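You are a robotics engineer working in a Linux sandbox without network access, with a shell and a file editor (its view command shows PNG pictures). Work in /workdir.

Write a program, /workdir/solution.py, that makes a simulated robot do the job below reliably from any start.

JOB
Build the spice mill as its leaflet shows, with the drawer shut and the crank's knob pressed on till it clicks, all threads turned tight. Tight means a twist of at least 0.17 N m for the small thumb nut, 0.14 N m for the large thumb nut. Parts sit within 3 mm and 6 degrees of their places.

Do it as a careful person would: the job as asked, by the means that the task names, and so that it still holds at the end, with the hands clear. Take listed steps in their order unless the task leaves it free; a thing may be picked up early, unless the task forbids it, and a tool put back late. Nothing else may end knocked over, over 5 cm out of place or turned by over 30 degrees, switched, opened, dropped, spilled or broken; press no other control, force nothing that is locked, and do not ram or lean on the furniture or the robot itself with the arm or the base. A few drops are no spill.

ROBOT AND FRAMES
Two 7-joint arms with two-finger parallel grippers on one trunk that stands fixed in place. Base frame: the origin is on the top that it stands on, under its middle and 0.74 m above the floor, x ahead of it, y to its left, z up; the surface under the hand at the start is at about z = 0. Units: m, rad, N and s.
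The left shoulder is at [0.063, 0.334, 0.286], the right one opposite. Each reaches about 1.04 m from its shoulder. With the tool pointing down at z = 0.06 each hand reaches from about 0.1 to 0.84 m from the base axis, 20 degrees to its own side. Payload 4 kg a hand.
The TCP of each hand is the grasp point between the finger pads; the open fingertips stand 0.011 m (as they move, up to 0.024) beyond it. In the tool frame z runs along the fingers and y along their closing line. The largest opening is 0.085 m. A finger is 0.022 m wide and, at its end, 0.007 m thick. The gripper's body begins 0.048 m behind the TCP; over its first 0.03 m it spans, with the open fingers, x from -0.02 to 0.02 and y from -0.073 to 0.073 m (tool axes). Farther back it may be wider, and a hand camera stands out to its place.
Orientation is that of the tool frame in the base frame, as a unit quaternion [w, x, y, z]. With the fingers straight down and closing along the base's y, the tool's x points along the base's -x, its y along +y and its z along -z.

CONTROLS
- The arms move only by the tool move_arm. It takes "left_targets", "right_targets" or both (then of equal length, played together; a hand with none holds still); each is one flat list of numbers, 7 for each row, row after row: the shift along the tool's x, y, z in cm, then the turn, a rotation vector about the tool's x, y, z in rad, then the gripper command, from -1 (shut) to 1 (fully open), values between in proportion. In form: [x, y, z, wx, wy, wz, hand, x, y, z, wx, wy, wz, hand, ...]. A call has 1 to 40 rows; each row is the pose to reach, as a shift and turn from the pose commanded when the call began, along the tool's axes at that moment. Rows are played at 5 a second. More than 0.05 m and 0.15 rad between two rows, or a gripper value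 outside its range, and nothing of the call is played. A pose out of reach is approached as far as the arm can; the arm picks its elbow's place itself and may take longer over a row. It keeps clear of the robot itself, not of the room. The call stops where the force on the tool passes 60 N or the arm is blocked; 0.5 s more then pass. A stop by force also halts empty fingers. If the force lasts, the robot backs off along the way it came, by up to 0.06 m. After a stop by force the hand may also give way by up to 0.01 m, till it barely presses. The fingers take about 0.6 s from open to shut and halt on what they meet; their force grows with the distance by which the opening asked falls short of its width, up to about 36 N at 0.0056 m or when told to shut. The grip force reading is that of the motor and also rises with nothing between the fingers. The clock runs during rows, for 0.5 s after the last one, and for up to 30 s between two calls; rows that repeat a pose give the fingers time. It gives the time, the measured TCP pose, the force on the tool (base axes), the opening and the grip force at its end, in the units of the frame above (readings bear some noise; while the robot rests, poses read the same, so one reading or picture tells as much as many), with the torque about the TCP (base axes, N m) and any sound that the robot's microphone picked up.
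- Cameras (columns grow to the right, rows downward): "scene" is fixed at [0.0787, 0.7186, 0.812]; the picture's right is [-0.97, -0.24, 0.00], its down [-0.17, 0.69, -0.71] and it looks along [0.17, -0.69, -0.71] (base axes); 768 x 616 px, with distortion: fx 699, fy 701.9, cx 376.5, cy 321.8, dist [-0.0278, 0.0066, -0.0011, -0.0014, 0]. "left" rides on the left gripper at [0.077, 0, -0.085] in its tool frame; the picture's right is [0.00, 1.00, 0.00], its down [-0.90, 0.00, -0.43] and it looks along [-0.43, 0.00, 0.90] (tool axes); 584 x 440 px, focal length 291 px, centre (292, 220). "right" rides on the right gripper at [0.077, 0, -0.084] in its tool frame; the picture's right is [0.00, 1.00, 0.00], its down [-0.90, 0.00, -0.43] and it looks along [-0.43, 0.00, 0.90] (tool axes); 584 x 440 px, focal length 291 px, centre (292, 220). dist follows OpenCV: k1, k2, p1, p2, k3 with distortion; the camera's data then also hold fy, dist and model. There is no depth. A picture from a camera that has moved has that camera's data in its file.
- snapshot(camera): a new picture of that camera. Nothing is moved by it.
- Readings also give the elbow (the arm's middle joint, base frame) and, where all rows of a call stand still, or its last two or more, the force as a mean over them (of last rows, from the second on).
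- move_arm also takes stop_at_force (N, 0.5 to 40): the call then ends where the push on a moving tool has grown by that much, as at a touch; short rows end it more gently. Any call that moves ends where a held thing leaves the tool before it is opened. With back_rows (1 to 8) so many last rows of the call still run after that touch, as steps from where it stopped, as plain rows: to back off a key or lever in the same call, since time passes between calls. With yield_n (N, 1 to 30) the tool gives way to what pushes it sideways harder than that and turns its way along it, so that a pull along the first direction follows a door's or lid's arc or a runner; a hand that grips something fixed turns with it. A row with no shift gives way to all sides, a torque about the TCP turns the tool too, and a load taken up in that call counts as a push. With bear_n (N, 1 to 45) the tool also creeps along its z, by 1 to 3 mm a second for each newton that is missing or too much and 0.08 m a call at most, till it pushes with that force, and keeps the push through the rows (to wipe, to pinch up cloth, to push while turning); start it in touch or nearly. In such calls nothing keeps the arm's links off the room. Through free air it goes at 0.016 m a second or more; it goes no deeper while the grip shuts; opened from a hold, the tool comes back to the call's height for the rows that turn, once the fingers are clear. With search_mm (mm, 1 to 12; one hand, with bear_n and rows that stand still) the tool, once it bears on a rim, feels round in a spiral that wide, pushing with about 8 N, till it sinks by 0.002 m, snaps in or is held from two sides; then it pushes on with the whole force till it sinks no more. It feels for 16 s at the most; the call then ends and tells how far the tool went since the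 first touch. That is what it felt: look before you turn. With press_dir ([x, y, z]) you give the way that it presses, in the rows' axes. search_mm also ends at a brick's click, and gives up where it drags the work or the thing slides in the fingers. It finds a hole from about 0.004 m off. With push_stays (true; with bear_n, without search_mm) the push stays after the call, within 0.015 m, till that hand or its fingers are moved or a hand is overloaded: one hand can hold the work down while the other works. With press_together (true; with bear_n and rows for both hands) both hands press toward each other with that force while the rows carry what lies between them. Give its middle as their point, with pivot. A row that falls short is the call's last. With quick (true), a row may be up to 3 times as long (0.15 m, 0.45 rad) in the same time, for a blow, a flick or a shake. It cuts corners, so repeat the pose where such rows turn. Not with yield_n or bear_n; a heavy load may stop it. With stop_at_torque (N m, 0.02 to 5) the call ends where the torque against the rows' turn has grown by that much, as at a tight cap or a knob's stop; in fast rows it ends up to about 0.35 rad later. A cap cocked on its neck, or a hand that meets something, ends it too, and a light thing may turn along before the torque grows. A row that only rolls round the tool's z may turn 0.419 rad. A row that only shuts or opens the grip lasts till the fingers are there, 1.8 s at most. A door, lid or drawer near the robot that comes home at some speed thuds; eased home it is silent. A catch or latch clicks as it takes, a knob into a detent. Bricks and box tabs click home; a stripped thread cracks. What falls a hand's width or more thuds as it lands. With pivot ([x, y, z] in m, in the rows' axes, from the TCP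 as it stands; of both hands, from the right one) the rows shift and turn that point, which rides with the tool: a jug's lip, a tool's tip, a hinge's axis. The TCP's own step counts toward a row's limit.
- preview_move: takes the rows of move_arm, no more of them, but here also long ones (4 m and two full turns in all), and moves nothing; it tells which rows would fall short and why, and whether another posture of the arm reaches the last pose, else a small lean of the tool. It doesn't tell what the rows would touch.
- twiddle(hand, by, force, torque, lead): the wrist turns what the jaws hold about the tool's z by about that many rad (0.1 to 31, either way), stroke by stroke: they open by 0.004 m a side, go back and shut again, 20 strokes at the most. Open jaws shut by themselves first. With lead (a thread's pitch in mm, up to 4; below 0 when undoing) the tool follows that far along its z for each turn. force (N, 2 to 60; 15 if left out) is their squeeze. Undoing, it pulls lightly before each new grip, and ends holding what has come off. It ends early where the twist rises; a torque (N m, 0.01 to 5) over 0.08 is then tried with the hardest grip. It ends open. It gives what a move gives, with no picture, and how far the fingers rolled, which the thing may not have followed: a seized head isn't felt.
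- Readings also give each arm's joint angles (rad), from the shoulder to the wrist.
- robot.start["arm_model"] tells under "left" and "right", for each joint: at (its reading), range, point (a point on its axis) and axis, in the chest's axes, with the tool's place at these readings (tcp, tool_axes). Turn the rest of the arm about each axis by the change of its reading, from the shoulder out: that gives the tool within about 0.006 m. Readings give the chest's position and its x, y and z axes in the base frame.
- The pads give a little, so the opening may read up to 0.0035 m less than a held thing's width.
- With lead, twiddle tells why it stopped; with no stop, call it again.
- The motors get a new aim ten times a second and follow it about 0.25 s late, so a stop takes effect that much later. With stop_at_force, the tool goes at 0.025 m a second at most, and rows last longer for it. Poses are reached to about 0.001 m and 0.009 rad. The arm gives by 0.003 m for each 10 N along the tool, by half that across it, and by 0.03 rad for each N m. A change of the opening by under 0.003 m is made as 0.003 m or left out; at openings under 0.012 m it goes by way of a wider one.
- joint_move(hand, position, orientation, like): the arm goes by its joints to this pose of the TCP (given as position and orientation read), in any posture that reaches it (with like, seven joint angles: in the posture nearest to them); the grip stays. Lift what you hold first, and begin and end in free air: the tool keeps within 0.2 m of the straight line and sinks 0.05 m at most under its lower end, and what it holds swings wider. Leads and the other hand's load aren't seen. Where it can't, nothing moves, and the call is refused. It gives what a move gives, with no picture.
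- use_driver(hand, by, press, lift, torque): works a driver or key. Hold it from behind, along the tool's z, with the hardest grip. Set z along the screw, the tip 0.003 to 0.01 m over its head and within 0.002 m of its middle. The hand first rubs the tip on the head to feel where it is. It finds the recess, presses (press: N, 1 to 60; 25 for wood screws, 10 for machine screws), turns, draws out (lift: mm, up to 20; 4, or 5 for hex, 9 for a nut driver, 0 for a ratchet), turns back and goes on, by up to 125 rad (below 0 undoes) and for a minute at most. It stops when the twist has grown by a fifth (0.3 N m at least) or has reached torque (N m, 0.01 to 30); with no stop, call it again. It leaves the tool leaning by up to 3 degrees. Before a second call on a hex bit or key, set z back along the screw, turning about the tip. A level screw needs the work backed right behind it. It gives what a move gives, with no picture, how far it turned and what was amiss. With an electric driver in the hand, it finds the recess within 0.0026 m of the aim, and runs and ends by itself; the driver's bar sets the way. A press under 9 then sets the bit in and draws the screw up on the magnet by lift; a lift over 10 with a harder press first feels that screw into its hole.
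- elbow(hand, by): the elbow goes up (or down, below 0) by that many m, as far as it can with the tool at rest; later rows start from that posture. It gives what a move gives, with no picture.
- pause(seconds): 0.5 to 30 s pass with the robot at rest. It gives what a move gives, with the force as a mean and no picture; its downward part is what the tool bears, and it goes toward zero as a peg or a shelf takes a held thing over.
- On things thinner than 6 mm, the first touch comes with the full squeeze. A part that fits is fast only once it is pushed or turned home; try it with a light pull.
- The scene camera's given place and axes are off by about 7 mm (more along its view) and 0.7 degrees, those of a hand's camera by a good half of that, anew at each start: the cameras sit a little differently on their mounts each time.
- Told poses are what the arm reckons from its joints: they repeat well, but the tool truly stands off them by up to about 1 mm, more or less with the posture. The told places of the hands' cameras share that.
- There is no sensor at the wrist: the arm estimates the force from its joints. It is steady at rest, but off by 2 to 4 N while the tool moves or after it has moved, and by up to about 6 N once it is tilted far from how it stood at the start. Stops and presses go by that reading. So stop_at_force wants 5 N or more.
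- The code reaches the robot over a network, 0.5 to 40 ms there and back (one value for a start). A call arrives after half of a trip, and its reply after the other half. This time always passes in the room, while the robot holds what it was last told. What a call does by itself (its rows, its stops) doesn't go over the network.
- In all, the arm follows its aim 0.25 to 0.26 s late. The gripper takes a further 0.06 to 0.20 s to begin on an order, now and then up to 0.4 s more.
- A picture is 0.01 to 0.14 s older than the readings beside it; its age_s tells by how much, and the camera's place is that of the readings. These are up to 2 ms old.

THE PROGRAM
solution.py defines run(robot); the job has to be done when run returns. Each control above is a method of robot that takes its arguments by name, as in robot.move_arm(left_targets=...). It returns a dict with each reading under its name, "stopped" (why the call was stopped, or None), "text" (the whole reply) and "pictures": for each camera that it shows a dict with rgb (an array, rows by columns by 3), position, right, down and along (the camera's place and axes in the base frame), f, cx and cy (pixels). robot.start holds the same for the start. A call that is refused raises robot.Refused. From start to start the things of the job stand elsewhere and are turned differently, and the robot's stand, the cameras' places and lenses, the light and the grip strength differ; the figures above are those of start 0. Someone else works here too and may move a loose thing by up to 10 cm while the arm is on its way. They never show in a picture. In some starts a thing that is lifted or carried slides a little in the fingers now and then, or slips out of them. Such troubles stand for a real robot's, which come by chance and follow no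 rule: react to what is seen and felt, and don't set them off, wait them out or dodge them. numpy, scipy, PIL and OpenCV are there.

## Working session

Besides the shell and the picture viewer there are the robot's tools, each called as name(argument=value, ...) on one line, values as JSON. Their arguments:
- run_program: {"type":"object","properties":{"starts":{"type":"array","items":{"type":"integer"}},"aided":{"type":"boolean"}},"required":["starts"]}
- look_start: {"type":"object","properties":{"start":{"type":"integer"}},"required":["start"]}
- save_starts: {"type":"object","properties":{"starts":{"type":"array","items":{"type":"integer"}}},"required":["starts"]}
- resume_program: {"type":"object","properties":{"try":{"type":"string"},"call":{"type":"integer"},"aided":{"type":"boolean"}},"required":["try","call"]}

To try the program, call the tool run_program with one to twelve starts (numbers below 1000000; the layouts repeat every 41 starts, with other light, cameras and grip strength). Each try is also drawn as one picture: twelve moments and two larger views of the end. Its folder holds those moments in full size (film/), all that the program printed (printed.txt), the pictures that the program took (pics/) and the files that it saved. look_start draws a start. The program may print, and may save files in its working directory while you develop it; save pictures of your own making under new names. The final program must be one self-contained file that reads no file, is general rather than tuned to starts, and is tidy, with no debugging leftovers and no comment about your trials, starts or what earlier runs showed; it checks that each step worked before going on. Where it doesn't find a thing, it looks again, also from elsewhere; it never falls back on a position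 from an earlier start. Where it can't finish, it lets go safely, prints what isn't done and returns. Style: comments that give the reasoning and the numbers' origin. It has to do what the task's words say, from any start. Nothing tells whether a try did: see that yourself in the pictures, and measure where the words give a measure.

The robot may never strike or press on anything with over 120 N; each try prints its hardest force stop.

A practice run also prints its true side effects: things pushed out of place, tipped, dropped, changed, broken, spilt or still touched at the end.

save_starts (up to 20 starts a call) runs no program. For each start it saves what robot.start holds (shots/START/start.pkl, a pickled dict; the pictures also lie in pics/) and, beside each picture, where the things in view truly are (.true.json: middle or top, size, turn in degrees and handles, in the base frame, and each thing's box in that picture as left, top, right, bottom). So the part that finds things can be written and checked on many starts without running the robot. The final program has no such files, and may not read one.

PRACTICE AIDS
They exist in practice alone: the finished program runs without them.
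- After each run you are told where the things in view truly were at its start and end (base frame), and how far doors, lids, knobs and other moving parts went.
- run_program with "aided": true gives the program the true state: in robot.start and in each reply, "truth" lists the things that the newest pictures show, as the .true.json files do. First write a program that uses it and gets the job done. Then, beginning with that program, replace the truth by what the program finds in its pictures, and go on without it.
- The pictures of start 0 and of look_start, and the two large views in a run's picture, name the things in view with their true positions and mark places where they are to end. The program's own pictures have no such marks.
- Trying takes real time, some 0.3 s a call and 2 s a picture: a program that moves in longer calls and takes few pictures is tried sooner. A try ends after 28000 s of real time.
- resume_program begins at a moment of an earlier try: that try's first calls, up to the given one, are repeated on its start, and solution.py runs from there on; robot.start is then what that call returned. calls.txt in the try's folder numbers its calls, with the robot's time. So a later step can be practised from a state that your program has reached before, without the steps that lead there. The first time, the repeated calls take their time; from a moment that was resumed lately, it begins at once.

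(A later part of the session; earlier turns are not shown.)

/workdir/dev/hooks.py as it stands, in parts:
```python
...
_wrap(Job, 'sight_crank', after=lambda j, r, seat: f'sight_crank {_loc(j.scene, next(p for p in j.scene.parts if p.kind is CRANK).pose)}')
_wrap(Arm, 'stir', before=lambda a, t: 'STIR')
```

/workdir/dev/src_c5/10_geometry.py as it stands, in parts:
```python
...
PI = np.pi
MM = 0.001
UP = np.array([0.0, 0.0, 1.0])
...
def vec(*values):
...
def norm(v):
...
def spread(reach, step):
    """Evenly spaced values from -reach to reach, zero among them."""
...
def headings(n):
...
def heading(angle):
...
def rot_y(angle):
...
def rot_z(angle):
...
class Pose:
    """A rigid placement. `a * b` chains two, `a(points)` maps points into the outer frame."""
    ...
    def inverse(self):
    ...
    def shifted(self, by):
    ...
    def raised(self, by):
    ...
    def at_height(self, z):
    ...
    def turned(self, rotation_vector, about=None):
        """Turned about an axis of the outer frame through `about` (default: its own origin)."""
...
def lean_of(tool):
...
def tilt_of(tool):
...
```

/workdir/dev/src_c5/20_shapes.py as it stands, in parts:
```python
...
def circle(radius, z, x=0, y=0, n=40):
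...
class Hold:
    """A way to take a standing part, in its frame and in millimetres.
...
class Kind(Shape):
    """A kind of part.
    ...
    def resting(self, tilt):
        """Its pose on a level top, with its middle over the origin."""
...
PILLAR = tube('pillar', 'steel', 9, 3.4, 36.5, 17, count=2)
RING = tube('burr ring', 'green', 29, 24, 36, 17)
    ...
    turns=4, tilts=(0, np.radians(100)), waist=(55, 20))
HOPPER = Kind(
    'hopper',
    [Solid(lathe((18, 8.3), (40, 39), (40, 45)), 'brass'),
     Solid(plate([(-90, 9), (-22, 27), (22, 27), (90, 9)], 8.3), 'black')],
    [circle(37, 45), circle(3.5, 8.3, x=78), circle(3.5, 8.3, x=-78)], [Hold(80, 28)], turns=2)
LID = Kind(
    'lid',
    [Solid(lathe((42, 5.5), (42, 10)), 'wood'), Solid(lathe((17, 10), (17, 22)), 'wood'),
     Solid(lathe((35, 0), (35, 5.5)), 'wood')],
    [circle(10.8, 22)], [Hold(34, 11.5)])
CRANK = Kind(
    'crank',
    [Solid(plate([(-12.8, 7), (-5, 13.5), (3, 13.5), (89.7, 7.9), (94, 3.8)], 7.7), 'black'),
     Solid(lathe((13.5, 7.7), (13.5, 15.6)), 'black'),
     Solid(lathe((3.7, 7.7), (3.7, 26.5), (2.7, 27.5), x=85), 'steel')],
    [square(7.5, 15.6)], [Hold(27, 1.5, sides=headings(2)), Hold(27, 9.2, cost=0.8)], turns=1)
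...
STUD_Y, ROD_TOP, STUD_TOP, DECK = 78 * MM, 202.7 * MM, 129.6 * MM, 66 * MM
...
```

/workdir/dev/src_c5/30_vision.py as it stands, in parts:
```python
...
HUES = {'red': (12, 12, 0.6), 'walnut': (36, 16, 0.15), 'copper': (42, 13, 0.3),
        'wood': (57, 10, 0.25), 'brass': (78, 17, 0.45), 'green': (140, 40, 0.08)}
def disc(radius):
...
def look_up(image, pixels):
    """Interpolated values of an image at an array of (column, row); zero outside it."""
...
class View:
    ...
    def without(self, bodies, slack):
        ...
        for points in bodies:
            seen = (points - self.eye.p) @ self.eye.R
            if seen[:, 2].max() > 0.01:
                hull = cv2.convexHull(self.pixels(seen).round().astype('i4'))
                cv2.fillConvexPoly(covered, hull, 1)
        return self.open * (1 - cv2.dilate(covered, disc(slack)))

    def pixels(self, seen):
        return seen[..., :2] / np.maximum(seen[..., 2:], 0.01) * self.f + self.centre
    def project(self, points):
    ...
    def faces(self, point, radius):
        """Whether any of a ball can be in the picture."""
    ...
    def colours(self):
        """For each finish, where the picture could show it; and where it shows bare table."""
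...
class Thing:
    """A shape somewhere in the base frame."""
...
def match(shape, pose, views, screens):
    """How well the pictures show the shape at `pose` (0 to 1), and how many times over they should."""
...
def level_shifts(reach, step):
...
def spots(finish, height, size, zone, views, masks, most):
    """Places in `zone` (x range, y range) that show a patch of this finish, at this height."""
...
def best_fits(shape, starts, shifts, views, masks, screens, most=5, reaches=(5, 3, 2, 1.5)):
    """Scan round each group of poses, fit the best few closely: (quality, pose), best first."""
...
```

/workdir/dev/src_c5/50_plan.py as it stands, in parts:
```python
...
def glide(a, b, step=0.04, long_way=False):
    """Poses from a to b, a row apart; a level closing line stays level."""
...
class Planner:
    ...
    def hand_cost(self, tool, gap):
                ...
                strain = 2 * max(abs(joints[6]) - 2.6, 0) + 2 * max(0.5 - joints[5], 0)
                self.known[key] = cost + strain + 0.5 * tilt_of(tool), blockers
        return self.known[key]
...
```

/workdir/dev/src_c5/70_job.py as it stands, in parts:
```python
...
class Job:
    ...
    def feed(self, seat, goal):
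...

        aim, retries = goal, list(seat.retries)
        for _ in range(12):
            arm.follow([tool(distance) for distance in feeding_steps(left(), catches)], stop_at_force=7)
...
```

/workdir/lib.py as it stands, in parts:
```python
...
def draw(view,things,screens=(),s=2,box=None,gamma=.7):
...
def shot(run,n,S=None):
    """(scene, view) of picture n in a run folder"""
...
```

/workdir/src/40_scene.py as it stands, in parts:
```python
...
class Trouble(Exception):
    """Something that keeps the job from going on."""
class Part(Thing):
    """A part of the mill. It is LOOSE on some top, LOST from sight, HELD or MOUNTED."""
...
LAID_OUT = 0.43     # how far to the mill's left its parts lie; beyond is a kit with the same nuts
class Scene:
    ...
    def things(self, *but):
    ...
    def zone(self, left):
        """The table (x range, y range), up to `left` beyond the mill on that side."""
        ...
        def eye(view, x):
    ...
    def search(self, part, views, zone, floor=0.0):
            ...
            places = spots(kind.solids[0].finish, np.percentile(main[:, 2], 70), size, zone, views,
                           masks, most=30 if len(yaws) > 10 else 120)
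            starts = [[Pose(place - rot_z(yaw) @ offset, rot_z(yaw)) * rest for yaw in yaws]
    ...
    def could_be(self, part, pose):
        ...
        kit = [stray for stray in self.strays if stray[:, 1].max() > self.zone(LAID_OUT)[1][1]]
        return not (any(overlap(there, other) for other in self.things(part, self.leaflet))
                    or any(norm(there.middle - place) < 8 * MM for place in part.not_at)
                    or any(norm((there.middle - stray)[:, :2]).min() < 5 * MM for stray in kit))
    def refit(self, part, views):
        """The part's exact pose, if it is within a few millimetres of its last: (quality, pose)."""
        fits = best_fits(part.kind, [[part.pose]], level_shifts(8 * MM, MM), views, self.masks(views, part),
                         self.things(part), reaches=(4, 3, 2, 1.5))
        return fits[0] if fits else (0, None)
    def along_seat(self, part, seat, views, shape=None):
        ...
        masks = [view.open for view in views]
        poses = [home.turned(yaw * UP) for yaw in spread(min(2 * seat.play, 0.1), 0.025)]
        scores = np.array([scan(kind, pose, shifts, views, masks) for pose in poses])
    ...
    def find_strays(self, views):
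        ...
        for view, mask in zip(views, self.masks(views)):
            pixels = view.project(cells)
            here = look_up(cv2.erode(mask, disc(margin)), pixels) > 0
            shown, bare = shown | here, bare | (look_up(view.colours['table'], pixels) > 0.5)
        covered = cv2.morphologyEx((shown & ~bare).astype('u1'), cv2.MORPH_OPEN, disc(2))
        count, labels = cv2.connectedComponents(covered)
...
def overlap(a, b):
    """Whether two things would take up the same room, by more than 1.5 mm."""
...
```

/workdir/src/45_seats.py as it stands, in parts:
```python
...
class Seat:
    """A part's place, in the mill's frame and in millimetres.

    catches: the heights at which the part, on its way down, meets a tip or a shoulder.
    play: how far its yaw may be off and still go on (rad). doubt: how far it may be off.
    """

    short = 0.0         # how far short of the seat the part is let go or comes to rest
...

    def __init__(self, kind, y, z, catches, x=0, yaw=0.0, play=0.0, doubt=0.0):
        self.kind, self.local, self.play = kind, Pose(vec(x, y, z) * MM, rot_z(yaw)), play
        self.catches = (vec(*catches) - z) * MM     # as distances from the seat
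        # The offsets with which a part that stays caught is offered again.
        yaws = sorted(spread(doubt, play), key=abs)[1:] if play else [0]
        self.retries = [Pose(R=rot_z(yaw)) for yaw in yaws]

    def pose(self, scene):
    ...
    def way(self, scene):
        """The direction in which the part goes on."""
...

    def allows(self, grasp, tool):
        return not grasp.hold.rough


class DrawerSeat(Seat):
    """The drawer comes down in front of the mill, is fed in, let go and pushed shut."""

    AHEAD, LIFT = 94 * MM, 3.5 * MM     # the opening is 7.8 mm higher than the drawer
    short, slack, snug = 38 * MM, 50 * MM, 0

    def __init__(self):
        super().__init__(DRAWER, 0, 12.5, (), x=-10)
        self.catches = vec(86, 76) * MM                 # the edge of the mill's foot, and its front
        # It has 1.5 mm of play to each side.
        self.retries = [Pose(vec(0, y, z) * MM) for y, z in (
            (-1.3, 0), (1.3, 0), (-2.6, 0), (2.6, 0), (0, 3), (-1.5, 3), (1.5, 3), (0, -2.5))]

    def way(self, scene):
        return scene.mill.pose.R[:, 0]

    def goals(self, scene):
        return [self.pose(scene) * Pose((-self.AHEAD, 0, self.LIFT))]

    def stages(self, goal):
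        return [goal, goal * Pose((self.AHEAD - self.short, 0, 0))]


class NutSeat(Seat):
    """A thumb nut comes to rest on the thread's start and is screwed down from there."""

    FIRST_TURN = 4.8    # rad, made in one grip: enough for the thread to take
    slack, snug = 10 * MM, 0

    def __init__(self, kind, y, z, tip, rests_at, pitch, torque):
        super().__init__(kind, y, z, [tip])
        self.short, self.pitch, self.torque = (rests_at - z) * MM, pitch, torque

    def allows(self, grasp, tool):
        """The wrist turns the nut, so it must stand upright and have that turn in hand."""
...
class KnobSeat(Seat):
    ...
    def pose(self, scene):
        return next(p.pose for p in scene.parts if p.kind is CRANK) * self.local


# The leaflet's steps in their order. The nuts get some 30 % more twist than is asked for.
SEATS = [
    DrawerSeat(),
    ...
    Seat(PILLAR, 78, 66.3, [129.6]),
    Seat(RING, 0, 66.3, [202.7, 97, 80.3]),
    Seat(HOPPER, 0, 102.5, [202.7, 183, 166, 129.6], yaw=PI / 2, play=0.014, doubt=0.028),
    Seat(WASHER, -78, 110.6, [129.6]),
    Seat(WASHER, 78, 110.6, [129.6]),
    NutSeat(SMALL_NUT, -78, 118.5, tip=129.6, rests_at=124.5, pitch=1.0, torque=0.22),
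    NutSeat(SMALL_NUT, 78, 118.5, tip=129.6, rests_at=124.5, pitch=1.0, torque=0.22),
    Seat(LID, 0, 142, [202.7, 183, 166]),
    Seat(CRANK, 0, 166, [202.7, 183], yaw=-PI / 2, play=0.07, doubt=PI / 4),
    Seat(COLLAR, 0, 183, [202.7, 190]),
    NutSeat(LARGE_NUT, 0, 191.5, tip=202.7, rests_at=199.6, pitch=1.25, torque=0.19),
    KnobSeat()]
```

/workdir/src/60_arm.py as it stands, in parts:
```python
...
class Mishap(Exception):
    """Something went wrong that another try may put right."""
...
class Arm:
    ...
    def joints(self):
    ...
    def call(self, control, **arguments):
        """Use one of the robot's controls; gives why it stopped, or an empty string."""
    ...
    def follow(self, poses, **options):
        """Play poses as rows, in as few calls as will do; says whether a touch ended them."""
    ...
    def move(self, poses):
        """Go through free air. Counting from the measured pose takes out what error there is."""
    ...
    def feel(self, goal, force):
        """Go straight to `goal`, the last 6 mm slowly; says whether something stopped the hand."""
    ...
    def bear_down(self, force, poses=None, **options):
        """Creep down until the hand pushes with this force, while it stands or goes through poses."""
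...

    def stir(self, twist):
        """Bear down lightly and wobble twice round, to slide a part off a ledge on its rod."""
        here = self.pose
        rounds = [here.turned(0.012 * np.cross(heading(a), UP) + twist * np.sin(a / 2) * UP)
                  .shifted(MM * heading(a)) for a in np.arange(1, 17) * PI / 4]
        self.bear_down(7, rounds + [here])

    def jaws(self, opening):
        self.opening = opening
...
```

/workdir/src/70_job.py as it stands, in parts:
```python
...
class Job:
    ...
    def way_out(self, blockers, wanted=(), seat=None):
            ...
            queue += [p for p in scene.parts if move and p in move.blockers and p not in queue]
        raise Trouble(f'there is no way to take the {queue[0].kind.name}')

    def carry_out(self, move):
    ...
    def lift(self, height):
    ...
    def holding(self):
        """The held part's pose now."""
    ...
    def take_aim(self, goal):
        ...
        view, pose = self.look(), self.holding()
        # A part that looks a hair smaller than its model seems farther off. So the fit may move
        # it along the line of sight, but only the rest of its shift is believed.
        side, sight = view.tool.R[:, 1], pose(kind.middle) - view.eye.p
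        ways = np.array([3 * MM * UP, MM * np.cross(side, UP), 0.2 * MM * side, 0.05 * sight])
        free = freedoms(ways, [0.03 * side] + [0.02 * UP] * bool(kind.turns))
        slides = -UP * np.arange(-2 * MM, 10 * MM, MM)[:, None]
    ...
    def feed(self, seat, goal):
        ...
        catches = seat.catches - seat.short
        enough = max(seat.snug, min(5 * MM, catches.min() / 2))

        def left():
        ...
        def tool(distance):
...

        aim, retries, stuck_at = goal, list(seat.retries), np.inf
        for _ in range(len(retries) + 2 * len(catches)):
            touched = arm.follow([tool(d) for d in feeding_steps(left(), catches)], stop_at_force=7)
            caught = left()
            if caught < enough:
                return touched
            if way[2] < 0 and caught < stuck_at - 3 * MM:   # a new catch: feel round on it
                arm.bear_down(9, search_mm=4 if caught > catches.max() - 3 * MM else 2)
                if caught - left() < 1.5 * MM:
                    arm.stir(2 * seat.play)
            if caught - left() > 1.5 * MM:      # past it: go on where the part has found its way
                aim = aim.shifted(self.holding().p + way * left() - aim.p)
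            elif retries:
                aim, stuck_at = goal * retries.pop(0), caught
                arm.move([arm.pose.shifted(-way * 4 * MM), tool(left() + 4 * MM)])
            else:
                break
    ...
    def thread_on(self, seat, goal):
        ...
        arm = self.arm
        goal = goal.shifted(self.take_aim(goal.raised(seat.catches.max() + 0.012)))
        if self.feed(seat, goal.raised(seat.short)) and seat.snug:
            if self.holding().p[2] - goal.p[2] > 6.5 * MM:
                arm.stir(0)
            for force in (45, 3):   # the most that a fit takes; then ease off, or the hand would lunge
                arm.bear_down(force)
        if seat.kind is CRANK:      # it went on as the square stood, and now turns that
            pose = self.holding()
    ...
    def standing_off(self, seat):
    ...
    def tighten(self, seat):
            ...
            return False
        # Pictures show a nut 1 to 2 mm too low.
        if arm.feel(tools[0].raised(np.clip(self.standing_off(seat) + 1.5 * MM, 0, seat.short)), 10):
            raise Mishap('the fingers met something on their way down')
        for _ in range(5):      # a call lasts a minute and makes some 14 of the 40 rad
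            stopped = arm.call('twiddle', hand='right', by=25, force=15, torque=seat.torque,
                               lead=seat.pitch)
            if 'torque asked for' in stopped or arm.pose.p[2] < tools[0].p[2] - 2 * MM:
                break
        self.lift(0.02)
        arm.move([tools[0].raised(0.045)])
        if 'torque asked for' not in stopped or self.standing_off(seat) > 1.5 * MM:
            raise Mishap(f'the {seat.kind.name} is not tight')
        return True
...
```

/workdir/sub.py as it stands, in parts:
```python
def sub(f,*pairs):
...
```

```bash
cd /workdir && export OMP_NUM_THREADS=1 OPENBLAS_NUM_THREADS=1 && cat > t32.py <<'EOF'
exec(open('lib.py').read())
S=None;Vs=[]
for n in (190,193,196,199,202,205,208,211,214):
    S,V=shot('022_start16',n,S);Vs.append(V)
p=[q for q in S.parts if q.kind is PILLAR and q.state==Part.LOST][0]
ims=[]
for pose in (Pose((.211,-.018,0),rot_z(np.radians(124-90)))*PILLAR.resting(PI/2),Pose((.5902,-.0654,0.009),rot_z(1.597)@rot_y(PI/2))):
  T=Thing(PILLAR,pose)
  f=best_fits(PILLAR,[[pose.turned(a*UP,T.middle) for a in headings(24)]],level_shifts(.006,.002),Vs,[v.open for v in Vs],S.things(p));print([(round(q,2),P(PILLAR.middle),round(np.degrees(P.yaw))) for q,P in f])
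  T.pose=f[0][1]
  for V in Vs:
    c=V.project(T.middle)
    if V.faces(T.middle,0):
        print(np.round(match(PILLAR,T.pose,[V],S.things(p)),2),c.round(),norm(T.middle-V.eye.p).round(2), look_up(V.colours['table'],c[None]))
        c=np.clip(c,40,(544,400));ims.append(draw(V,[T],S.things(),s=3,box=(c[0]-40,c[1]-40,c[0]+40,c[1]+40)))
tile(ims,6,'v/a.png')
EOF
python t32.py
```

```text
[(np.float64(0.56), array([ 0.211, -0.019,  0.009]), 36), (np.float64(0.55), array([ 0.211, -0.019,  0.009]), -144)]
[0.51 1.  ] [346. 297.] 0.49 [0.]
[0.41 1.  ] [186. 261.] 0.47 [0.]
[0.52 1.  ] [209.  79.] 0.38 [0.]
[0.56 0.53] [582.  28.] 0.48 [0.]
[0.52 1.  ] [134. 132.] 0.42 [0.]
[0.7 1. ] [343. 188.] 0.39 [0.]
[(np.float64(0.5), array([ 0.59 , -0.048,  0.009]), -90), (np.float64(0.5), array([ 0.59 , -0.048,  0.009]), 90)]
[0. 0.] [103. 280.] 0.55 [0.]
[0.   0.13] [533. 110.] 0.46 [0.]
[0.46 0.4 ] [200. 206.] 0.41 [0.]
[0.55 0.4 ] [339. 263.] 0.45 [0.]
[0.51 0.39] [493. 290.] 0.57 [0.]
```

View /workdir/v/a.png

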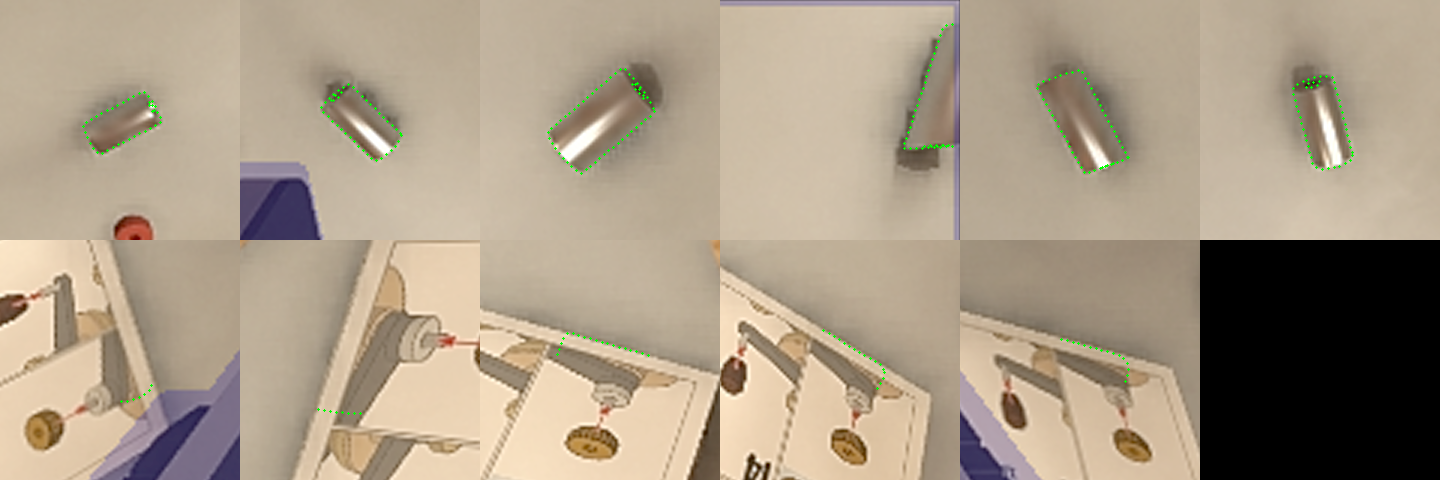

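```bash
cd /workdir && export OMP_NUM_THREADS=1 OPENBLAS_NUM_THREADS=1 && cat > t33.py <<'EOF'
exec(open('lib.py').read())
S=None;Vs=[]
for n in (190,193,196,199,202,205,208,211,214):
    S,V=shot('022_start16',n,S);Vs.append(V)
p=[q for q in S.parts if q.kind is PILLAR and q.state==Part.LOST][0]
masks=S.masks(Vs,p);zone=S.zone(LAID_OUT+.12)
pl=spots('steel',0.012,0.009,zone,Vs,masks,200);d=[norm(x-vec(.211,-.019,0)) for x in pl];print(len(pl),np.argsort(d)[:3],np.sort(d)[:3]);print(np.array(pl[:30])[:,:2].round(2).tolist())
step=4*MM;cells=np.stack(np.meshgrid(*(np.arange(*e,step) for e in zone),[0.012]),-1)[:,:,0]
tot=0;sh=0;nt=0
for v,m in zip(Vs,masks):
    px=v.project(cells);tot=tot+look_up(v.colours['steel']*(1-v.colours['table'])*m,px);sh=sh+look_up(m,px);nt=nt+look_up((1-v.colours['table'])*m,px)
f=lambda a:cv2.resize(np.dstack([np.clip(a*255,0,255)]*3).astype('u1'),None,fx=2.5,fy=2.5,interpolation=0)
V=Vs[-1]
tile([f(tot/(sh+.2)),f(nt/(sh+.2)),f(sh/6)],3,'v/a.png');print(zone)
EOF
python t33.py
```

```text
200 [36 90 92] [0.01  0.011 0.022]
[[0.54, 0.05], [0.28, -0.35], [0.26, -0.44], [0.43, -0.38], [0.31, 0.13], [0.62, -0.46], [0.46, -0.29], [0.53, -0.16], [0.57, -0.08], [0.46, -0.27], [0.73, -0.42], [0.22, 0.06], [0.42, 0.1], [0.37, -0.08], [0.73, -0.55], [0.46, -0.23], [0.57, -0.04], [0.36, 0.01], [0.46, -0.12], [0.46, -0.25], [0.44, 0.06], [0.57, -0.28], [0.23, -0.0], [0.57, -0.14], [0.32, 0.3], [0.46, -0.14], [0.46, -0.21], [0.57, -0.18], [0.57, -0.1], [0.6, 0.02]]
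((0, np.float64(0.7323480032970799)), (-0.5721663791059176, np.float64(0.3434026816485036)))
```

View /workdir/v/a.png

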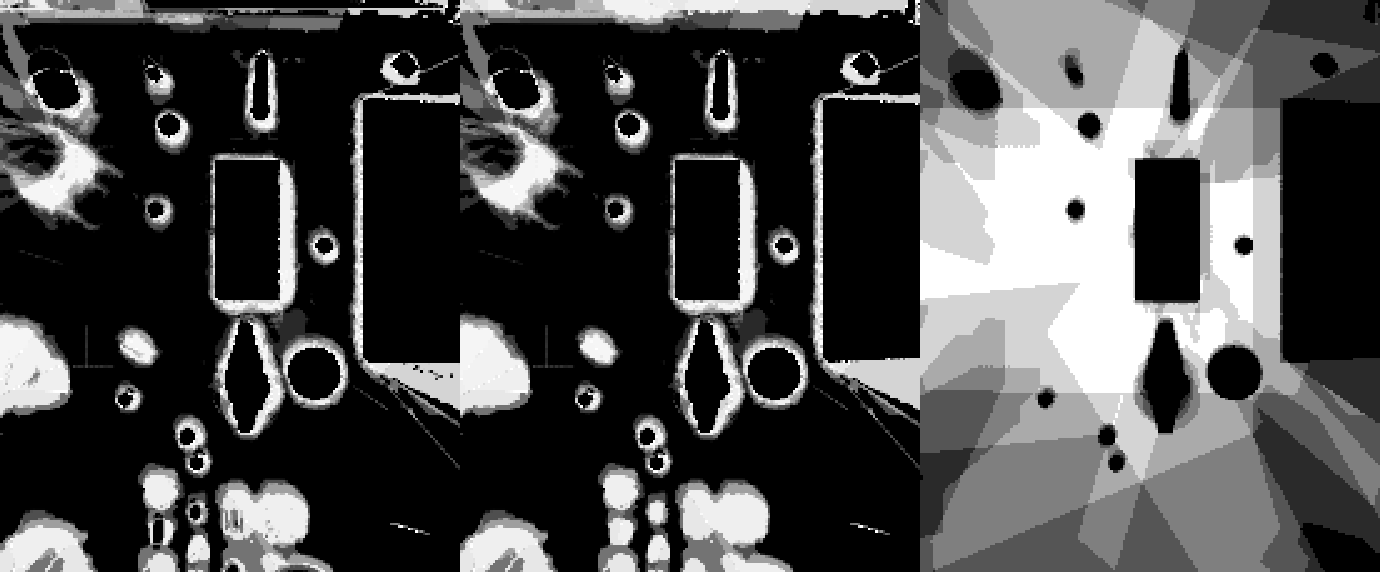

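```bash
cd /workdir && export OMP_NUM_THREADS=1 OPENBLAS_NUM_THREADS=1 && rm -rf dev/src_c6 && cp -r src dev/src_c6 && cat > e.py <<'EOF'
from sub import sub
sub('30_vision.py',
('''            seen = (points - self.eye.p) @ self.eye.R
            if seen[:, 2].max() > 0.01:
                hull = cv2.convexHull(self.pixels(seen).round().astype('i4'))
''','''            seen = (points - self.eye.p) @ self.eye.R
            front, back = seen[seen[:, 2] > 0.01, None], seen[seen[:, 2] <= 0.01]
            if len(front):      # what lies behind the camera is cut off
                cuts = front + (back - front) * (0.01 - front[..., 2:]) / (back - front)[..., 2:]
                seen = np.vstack([front[:, 0], cuts.reshape(-1, 3)])
                hull = cv2.convexHull(self.pixels(seen).round().astype('i4'))
'''),
('''        pixels = view.project(cells)
        total += look_up(view.colours[finish]''','''        pixels = view.project(cells)
        if finish not in HUES:      # the blurred, shaded seam round any known thing is grey too
            mask = cv2.erode(mask, disc(5))
        total += look_up(view.colours[finish]'''))
sub('40_scene.py',
("masks, most=30 if len(yaws) > 10 else 120)","masks, most=50 if len(yaws) > 10 else 120)"),
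('''        return not (any(overlap(there, other) for other in self.things(part, self.leaflet))
''','''        behind = self.leaflet.pose.inverse()(there.middle)
        return not (behind[0] > -5 * MM and abs(behind[1]) < 0.21
                    or any(overlap(there, other) for other in self.things(part, self.leaflet))
'''),
('''views, self.masks(views, part),
                         self.things(part), reaches''','''views,
                         [view.open for view in views], self.things(part), reaches'''))
sub('20_shapes.py',
("circle(3.5, 8.3, x=-78)], [Hold(80, 28)], turns=2)","""circle(3.5, 8.3, x=-78)],
    [Hold(80, 28, sides=np.add.outer(headings(2), PI / 2 + spread(0.2, 0.2)).ravel()),
     Hold(80, 28, rough=True)], turns=2)"""),
("HOPPER = Kind(","# The hopper can swing about the jaws' closing line, so that line has to run along its bridge.\nHOPPER = Kind("))
sub('50_plan.py',
("self.known[key] = cost + strain + 0.5 * tilt_of(tool), blockers","""# With the camera on the low side, it sees things at a grazing angle.
                lean = 0.5 * tilt_of(tool) + 0.3 * max(-lean_of(tool), 0)
                self.known[key] = cost + strain + lean, blockers"""))
sub('45_seats.py',
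('''    catches: the heights at which the part, on its way down, meets a tip or a shoulder.
    play: how far its yaw may be off and still go on (rad). doubt: how far it may be off.
    """
''','''    catches: the heights at which the part, on its way down, can land on a tip or a shoulder.
    """
'''),
('''    def __init__(self, kind, y, z, catches, x=0, yaw=0.0, play=0.0, doubt=0.0):
        self.kind, self.local, self.play = kind, Pose(vec(x, y, z) * MM, rot_z(yaw)), play
        self.catches = (vec(*catches) - z) * MM     # as distances from the seat
        # The offsets with which a part that stays caught is offered again.
        yaws = sorted(spread(doubt, play), key=abs)[1:] if play else [0]
        self.retries = [Pose(R=rot_z(yaw)) for yaw in yaws]
''','''    retries = [Pose()]  # the offsets with which a part that stays caught is offered again

    def __init__(self, kind, y, z, catches, x=0, yaw=0.0):
        self.kind, self.local = kind, Pose(vec(x, y, z) * MM, rot_z(yaw))
        self.catches = (vec(*catches) - z) * MM     # as distances from the seat
'''),
('''    def allows(self, grasp, tool):
        return not grasp.hold.rough

''','''    def allows(self, grasp, tool):
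        return not grasp.hold.rough

    def hover(self):
        """How far over its goal the part waits, clear of the rod or stud."""
        tip = ROD_TOP - self.local.p[2] if abs(self.local.p[1]) < MM else self.catches.max()
        return tip + 0.012

    def spiral(self, distance):
        """How widely (mm) the hand may feel round with a part that is caught this far off."""
        return 4 if distance > self.catches.max() - 3 * MM else 2


class HopperSeat(Seat):
    """The bridge has to take both studs at once; its holes find them from 1.5 mm off."""

    retries = [Pose(radius * MM * heading(angle), rot_z(yaw)) for radius, angle, yaw in (
        (0, 0, 0), (1.2, 0, 0), (1.2, 2.1, 0), (1.2, 4.2, 0), (0, 0, 0.014), (0, 0, -0.014),
        *((2, angle, 0) for angle in headings(6) + 0.5), (0, 0, 0.028), (0, 0, -0.028))]

    def spiral(self, distance):
        """Not near the tips: with one stud in and the other not, a push would wedge the bridge."""
        return 2 * (distance < self.catches.max() - 9 * MM)


class CrankSeat(Seat):
    """The crank's square hole has 0.5 mm and 0.07 rad of play, and no chamfer.

    The burr's square was set straight, but may have been turned since.
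    """

    retries = [Pose(MM * heading(2.4 * i), rot_z(yaw)) for i, yaw in enumerate(
        sorted([0, *spread(0.04, 0.04), *spread(PI / 4, 0.07)], key=abs))]

    def spiral(self, distance):
        return 2

'''),
('''    short, slack, snug = 38 * MM, 50 * MM, 0
''','''    short, slack, snug = 38 * MM, 50 * MM, 0
    retries = [Pose(vec(0, y, z) * MM) for y, z in (    # it has 1.5 mm of play to each side
        (-1.3, 0), (1.3, 0), (-2.6, 0), (2.6, 0), (0, 3), (-1.5, 3), (1.5, 3), (0, -2.5))]
'''),
('''        # It has 1.5 mm of play to each side.
        self.retries = [Pose(vec(0, y, z) * MM) for y, z in (
            (-1.3, 0), (1.3, 0), (-2.6, 0), (2.6, 0), (0, 3), (-1.5, 3), (1.5, 3), (0, -2.5))]
''',''),
('''        return [goal, goal * Pose((self.AHEAD - self.short, 0, 0))]
''','''        return [goal, goal * Pose((self.AHEAD - self.short, 0, 0))]

    def spiral(self, distance):
        return 0
'''),
('''        return next(p.pose for p in scene.parts if p.kind is CRANK) * self.local
''','''        return next(p.pose for p in scene.parts if p.kind is CRANK) * self.local

    def hover(self):
        return self.catches.max() + 0.012
'''),
("# The leaflet's steps in their order. The nuts get some 30 % more twist than is asked for.","# The leaflet's steps in their order. The rod's thread ends in a small ledge at 190 mm."),
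("Seat(RING, 0, 66.3, [202.7, 97, 80.3])","Seat(RING, 0, 66.3, [97, 80.3])"),
("Seat(HOPPER, 0, 102.5, [202.7, 183, 166, 129.6], yaw=PI / 2, play=0.014, doubt=0.028)","HopperSeat(HOPPER, 0, 102.5, [129.6], yaw=PI / 2)"),
("-78, 118.5, tip=129.6, rests_at=124.5, pitch=1.0, torque=0.22","-78, 118.5, tip=129.6, rests_at=124.5, pitch=1.0, torque=0.17"),
(" 78, 118.5, tip=129.6, rests_at=124.5, pitch=1.0, torque=0.22"," 78, 118.5, tip=129.6, rests_at=124.5, pitch=1.0, torque=0.17"),
("torque=0.19","torque=0.14"),
("Seat(LID, 0, 142, [202.7, 183, 166])","Seat(LID, 0, 142, [183, 166, 147.5])"),
("Seat(CRANK, 0, 166, [202.7, 183], yaw=-PI / 2, play=0.07, doubt=PI / 4)","CrankSeat(CRANK, 0, 166, [183], yaw=-PI / 2)"))
sub('40_scene.py',
("poses = [home.turned(yaw * UP) for yaw in spread(min(2 * seat.play, 0.1), 0.025)]","poses = [home.turned(yaw * UP) for yaw in spread(0.1 * (kind is CRANK), 0.025)]"))
sub('60_arm.py',
('''    def stir(self, twist):''','''    def stir(self):'''),
('''here.turned(0.012 * np.cross(heading(a), UP) + twist * np.sin(a / 2) * UP)
                  .shifted(MM * heading(a)) for a in np.arange(1, 17) * PI / 4]''','''here.turned(0.012 * np.cross(heading(a), UP)).shifted(MM * heading(a))
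                  for a in np.arange(1, 17) * PI / 4]'''),
('''    def jaws(self, opening):''','''    def push_to(self, goal):
        """Push toward `goal` with up to 45 N, for which the aim has to lead the hand by 15 mm."""
        if not self.follow(glide(self.aim, goal.raised(-15 * MM), 1.5 * MM), stop_at_force=40):
            self.follow([self.pose])    # ease off, or the hand would lunge when it lets go

    def screw(self, by, torque, pitch):
        """Turn on what is between the jaws; says whether the twist rose to `torque`."""
        stopped = self.call('twiddle', hand='right', by=by, force=15, torque=torque, lead=pitch)
        return 'torque asked for' in stopped

    def jaws(self, opening):'''))
sub('70_job.py',
('''        raise Trouble(f'there is no way to take the {queue[0].kind.name}')
''','''        part = queue[0]     # perhaps it was mistaken, or is gone by now
        part.state = Part.LOST
        part.not_at.append(part.middle)
        raise Mishap(f'there is no way to take the {part.kind.name}')
'''),
('''        # A part that looks a hair smaller than its model seems farther off. So the fit may move
        # it along the line of sight, but only the rest of its shift is believed.
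''','''        # A part that looks 0.3 mm smaller than its model seems farther off. So the fit may move
        # it along the line of sight, but only the rest of its shift is believed.
'''),
("0.2 * MM * side, 0.05 * sight])","0.2 * MM * side,\n                         0.3 * MM / kind.radius * sight])"),
('''        enough = max(seat.snug, min(5 * MM, catches.min() / 2))
''',''),
('''        aim, retries, stuck_at = goal, list(seat.retries), np.inf
''','''        aim, retries = goal, list(seat.retries)
'''),
('''            if caught < enough:
                return touched
            if way[2] < 0 and caught < stuck_at - 3 * MM:   # a new catch: feel round on it
                arm.bear_down(9, search_mm=4 if caught > catches.max() - 3 * MM else 2)
                if caught - left() < 1.5 * MM:
                    arm.stir(2 * seat.play)
            if caught - left() > 1.5 * MM:      # past it: go on where the part has found its way
                aim = aim.shifted(self.holding().p + way * left() - aim.p)
            elif retries:
                aim, stuck_at = goal * retries.pop(0), caught
                arm.move([arm.pose.shifted(-way * 4 * MM), tool(left() + 4 * MM)])
''','''            if caught < min(4 * MM, catches.min() / 2):
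                return touched
            if seat.spiral(caught):
                arm.bear_down(9, search_mm=seat.spiral(caught))
                if caught - left() < 1.5 * MM:
                    arm.stir()
            if caught - left() > 1.5 * MM:      # past it: go on where the part has found its way
                aim = aim.shifted(self.holding().p + way * left() - aim.p)
            elif caught < seat.snug:
                return True
            elif retries:       # back over the last catch, and offer it a little differently
                aim = goal * retries.pop(0)
                back = 4 * MM + max(left(), min(catches[catches > left() - 3 * MM], default=0))
                arm.move([arm.pose.shifted(way * (left() - back)), tool(back)])
'''),
('''goal.raised(seat.catches.max() + 0.012)))''','''goal.raised(seat.hover())))'''),
('''            if self.holding().p[2] - goal.p[2] > 6.5 * MM:
                arm.stir(0)
            for force in (45, 3):   # the most that a fit takes; then ease off, or the hand would lunge
                arm.bear_down(force)
''','''            arm.push_to(arm.aim.raised(goal.p[2] - self.holding().p[2] - 2 * MM))
'''),
('''        # Pictures show a nut 1 to 2 mm too low.
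        if arm.feel(tools[0].raised(np.clip(self.standing_off(seat) + 1.5 * MM, 0, seat.short)), 10):
            raise Mishap('the fingers met something on their way down')
        for _ in range(5):      # a call lasts a minute and makes some 14 of the 40 rad
            stopped = arm.call('twiddle', hand='right', by=25, force=15, torque=seat.torque,
                               lead=seat.pitch)
            if 'torque asked for' in stopped or arm.pose.p[2] < tools[0].p[2] - 2 * MM:
                break
        self.lift(0.02)
        arm.move([tools[0].raised(0.045)])
        if 'torque asked for' not in stopped or self.standing_off(seat) > 1.5 * MM:
''','''        if arm.feel(tools[0].raised(seat.short - MM), 10):
            raise Mishap('the fingers met something on their way down')
        tight = False
        for _ in range(4):      # a call lasts a minute and makes some 15 of the 33 rad that are left
            if not tight and arm.screw(25, seat.torque, seat.pitch):
                # The wrist's feel is good to 0.05 N m, so the nut gets more and is then tried again.
                arm.screw(0.6, 1.6 * seat.torque, seat.pitch)
                tight = arm.screw(0.5, seat.torque, seat.pitch)
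        self.lift(0.02)
        unwound = arm.pose * Pose(R=rot_z(0.6 * arm.joints[6]))     # from the wrist's end stop
        arm.move([unwound.at_height(tools[0].p[2] + 0.045)])
        if not tight or self.standing_off(seat) > 1.5 * MM:
'''))
EOF
python e.py && sed -i "s/_wrap(Arm, 'stir', before=lambda a, t: 'STIR')/_wrap(Arm, 'stir', before=lambda a: 'STIR')/" dev/hooks.py && cat t17.py t22.py
```

```text
exec(open('lib.py').read())
for s in map(int,sys.argv[1:]):
    P=pics(f'runs/005_start{s}','s[0-6]');S=Scene();Vs=[mkview(p,S.camera,0.085) for p in P.values()];t=time.time();S.find_mill(Vs[0]);S.calibrate(Vs);t1=time.time()
    ok=S.find_room(Vs);t2=time.time();L=S.mill.pose.inverse()*S.leaflet.pose
    print(s,ok,'leaflet',L.p,round(L.yaw,3),match(LEAFLET,S.leaflet.pose,Vs,[S.mill]),'counter',round(S.counter-S.mill.pose.p[1],4))
    S.find_parts(Vs);print(compare(S,s),'\n  times',np.diff([t,t1,t2,time.time()]))
    pickle.dump((S.camera.__dict__,S.mill.pose.__dict__,S.leaflet.pose.__dict__,S.counter),open(f'v/room{s}.pkl','wb'))
    tile([draw(V,S.things(),S.things(),1) for V in Vs[1:]],3,f'v/d{s}.png')
exec(open('lib.py').read())
M=pickle.load(open('v/mills.pkl','rb'));M[38]=(vec(.395,-.55,0),0)
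LF={**pickle.load(open('v/leaf0.pkl','rb')),**pickle.load(open('v/leaf20.pkl','rb'))}
def scene_of(k,rng):
    S=Scene();p,yaw=M[k];S.mill=Thing(MILL,Pose(p,rot_z(yaw)));S.counter=p[1]-0.382
    (q,L),kn=LF[k];S.leaflet=Thing(LEAFLET,L);S.parts=[Part(t.shape,t.pose) for t in truth(k)]
    if kn and kn[0]>.35: S.parts.append(Part(KNOB,kn[1]))
    for kind in KINDS:
        while sum(p.kind is kind for p in S.parts)<kind.count:
            P=Part(kind,Pose((rng.uniform(.08,.55),p[1]+rng.uniform(-.33,.35),0),rot_z(rng.uniform(0,7)))*kind.resting(kind.tilts[0]))
            if all(o.clearance(P.pose(kind.points))>0.0119 for o in Planner(S).obstacles) and min(norm(q.middle-P.middle)-q.kind.radius for q in S.parts)>.035: S.parts.append(P);P.made=1
    return S
def dry(S,k):
    J=Job.__new__(Job);J.scene=S;out=[];t0=time.time();tm=0
    for seat in SEATS:
        for n in range(8):
            t=time.time()
            try: m=J.next_move(seat)
            except Trouble as e:
                ps=[p for p in S.loose() if p.kind is seat.kind];p=ps[0]
                out.append(f'!!{seat.kind.name}{"*" if hasattr(p,"made") else ""} {np.round(p.middle[:2],3)}');p.pose=seat.pose(S);p.state=Part.MOUNTED;break
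            tm=max(tm,time.time()-t)
            m.part.pose=m.goal
            if m.seat:
                m.part.pose=seat.pose(S);m.part.state=Part.MOUNTED
                if m.cost>3.2 or V: out.append(f'{seat.kind.name[:7]}(c{m.cost:.1f} l{lean_of(m.grasp.tool):.2f} y{m.tool.yaw:.1f}'+(f' h{m.grasp.hold.width*1e3:.0f})' if seat.kind is DRAWER else ')'))
                break
            m.part.pose=m.goal.raised(-m.goal(m.part.kind.points)[:,2].min())
            out.append(f'>{m.part.kind.name[:9]}')
        else: out.append('!!LOOP')
    if V or len(out)>4 or '!!' in ''.join(out) or '(' in ''.join(out): print(k,np.round(S.mill.pose.p[:2],2),' '.join(out),'| %.0fs max %.0f'%(time.time()-t0,tm),flush=True)
V=False
if __name__=='__main__':
    V=len(sys.argv)==2
    for k in map(int,sys.argv[1:]): dry(scene_of(k,np.random.default_rng(k)),k)
```

```bash
cd /workdir; ls; wc -l src/*.py
```

```text
L
LL
LQ
a.txt
b.txt
build.py
cal.pkl
cal.py
dev
e.py
geo.py
lib.py
log.txt
millfit.py
mont.py
partfit.py
pics
rectify.py
runs
shots
solution.py
src
start0
stats.py
stats2.py
strips.pkl
sub.py
t1.py
t10.py
t11.py
t12.py
t13.py
t14.py
t15.py
t16.py
t17.py
t18.py
t19.py
t2.py
t20.py
t21.py
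t22.py
t23.py
t24.py
t25.py
t26.py
t27.py
t28.py
t29.py
t3.py
t30.py
t31.py
t32.py
t33.py
t4.py
t5.py
t6.py
t7.py
t8.py
t9.py
v
zoom.py
  127 src/10_geometry.py
  251 src/20_shapes.py
  344 src/30_vision.py
  228 src/40_scene.py
  148 src/45_seats.py
  302 src/50_plan.py
  151 src/60_arm.py
  511 src/70_job.py
 2062 total
```

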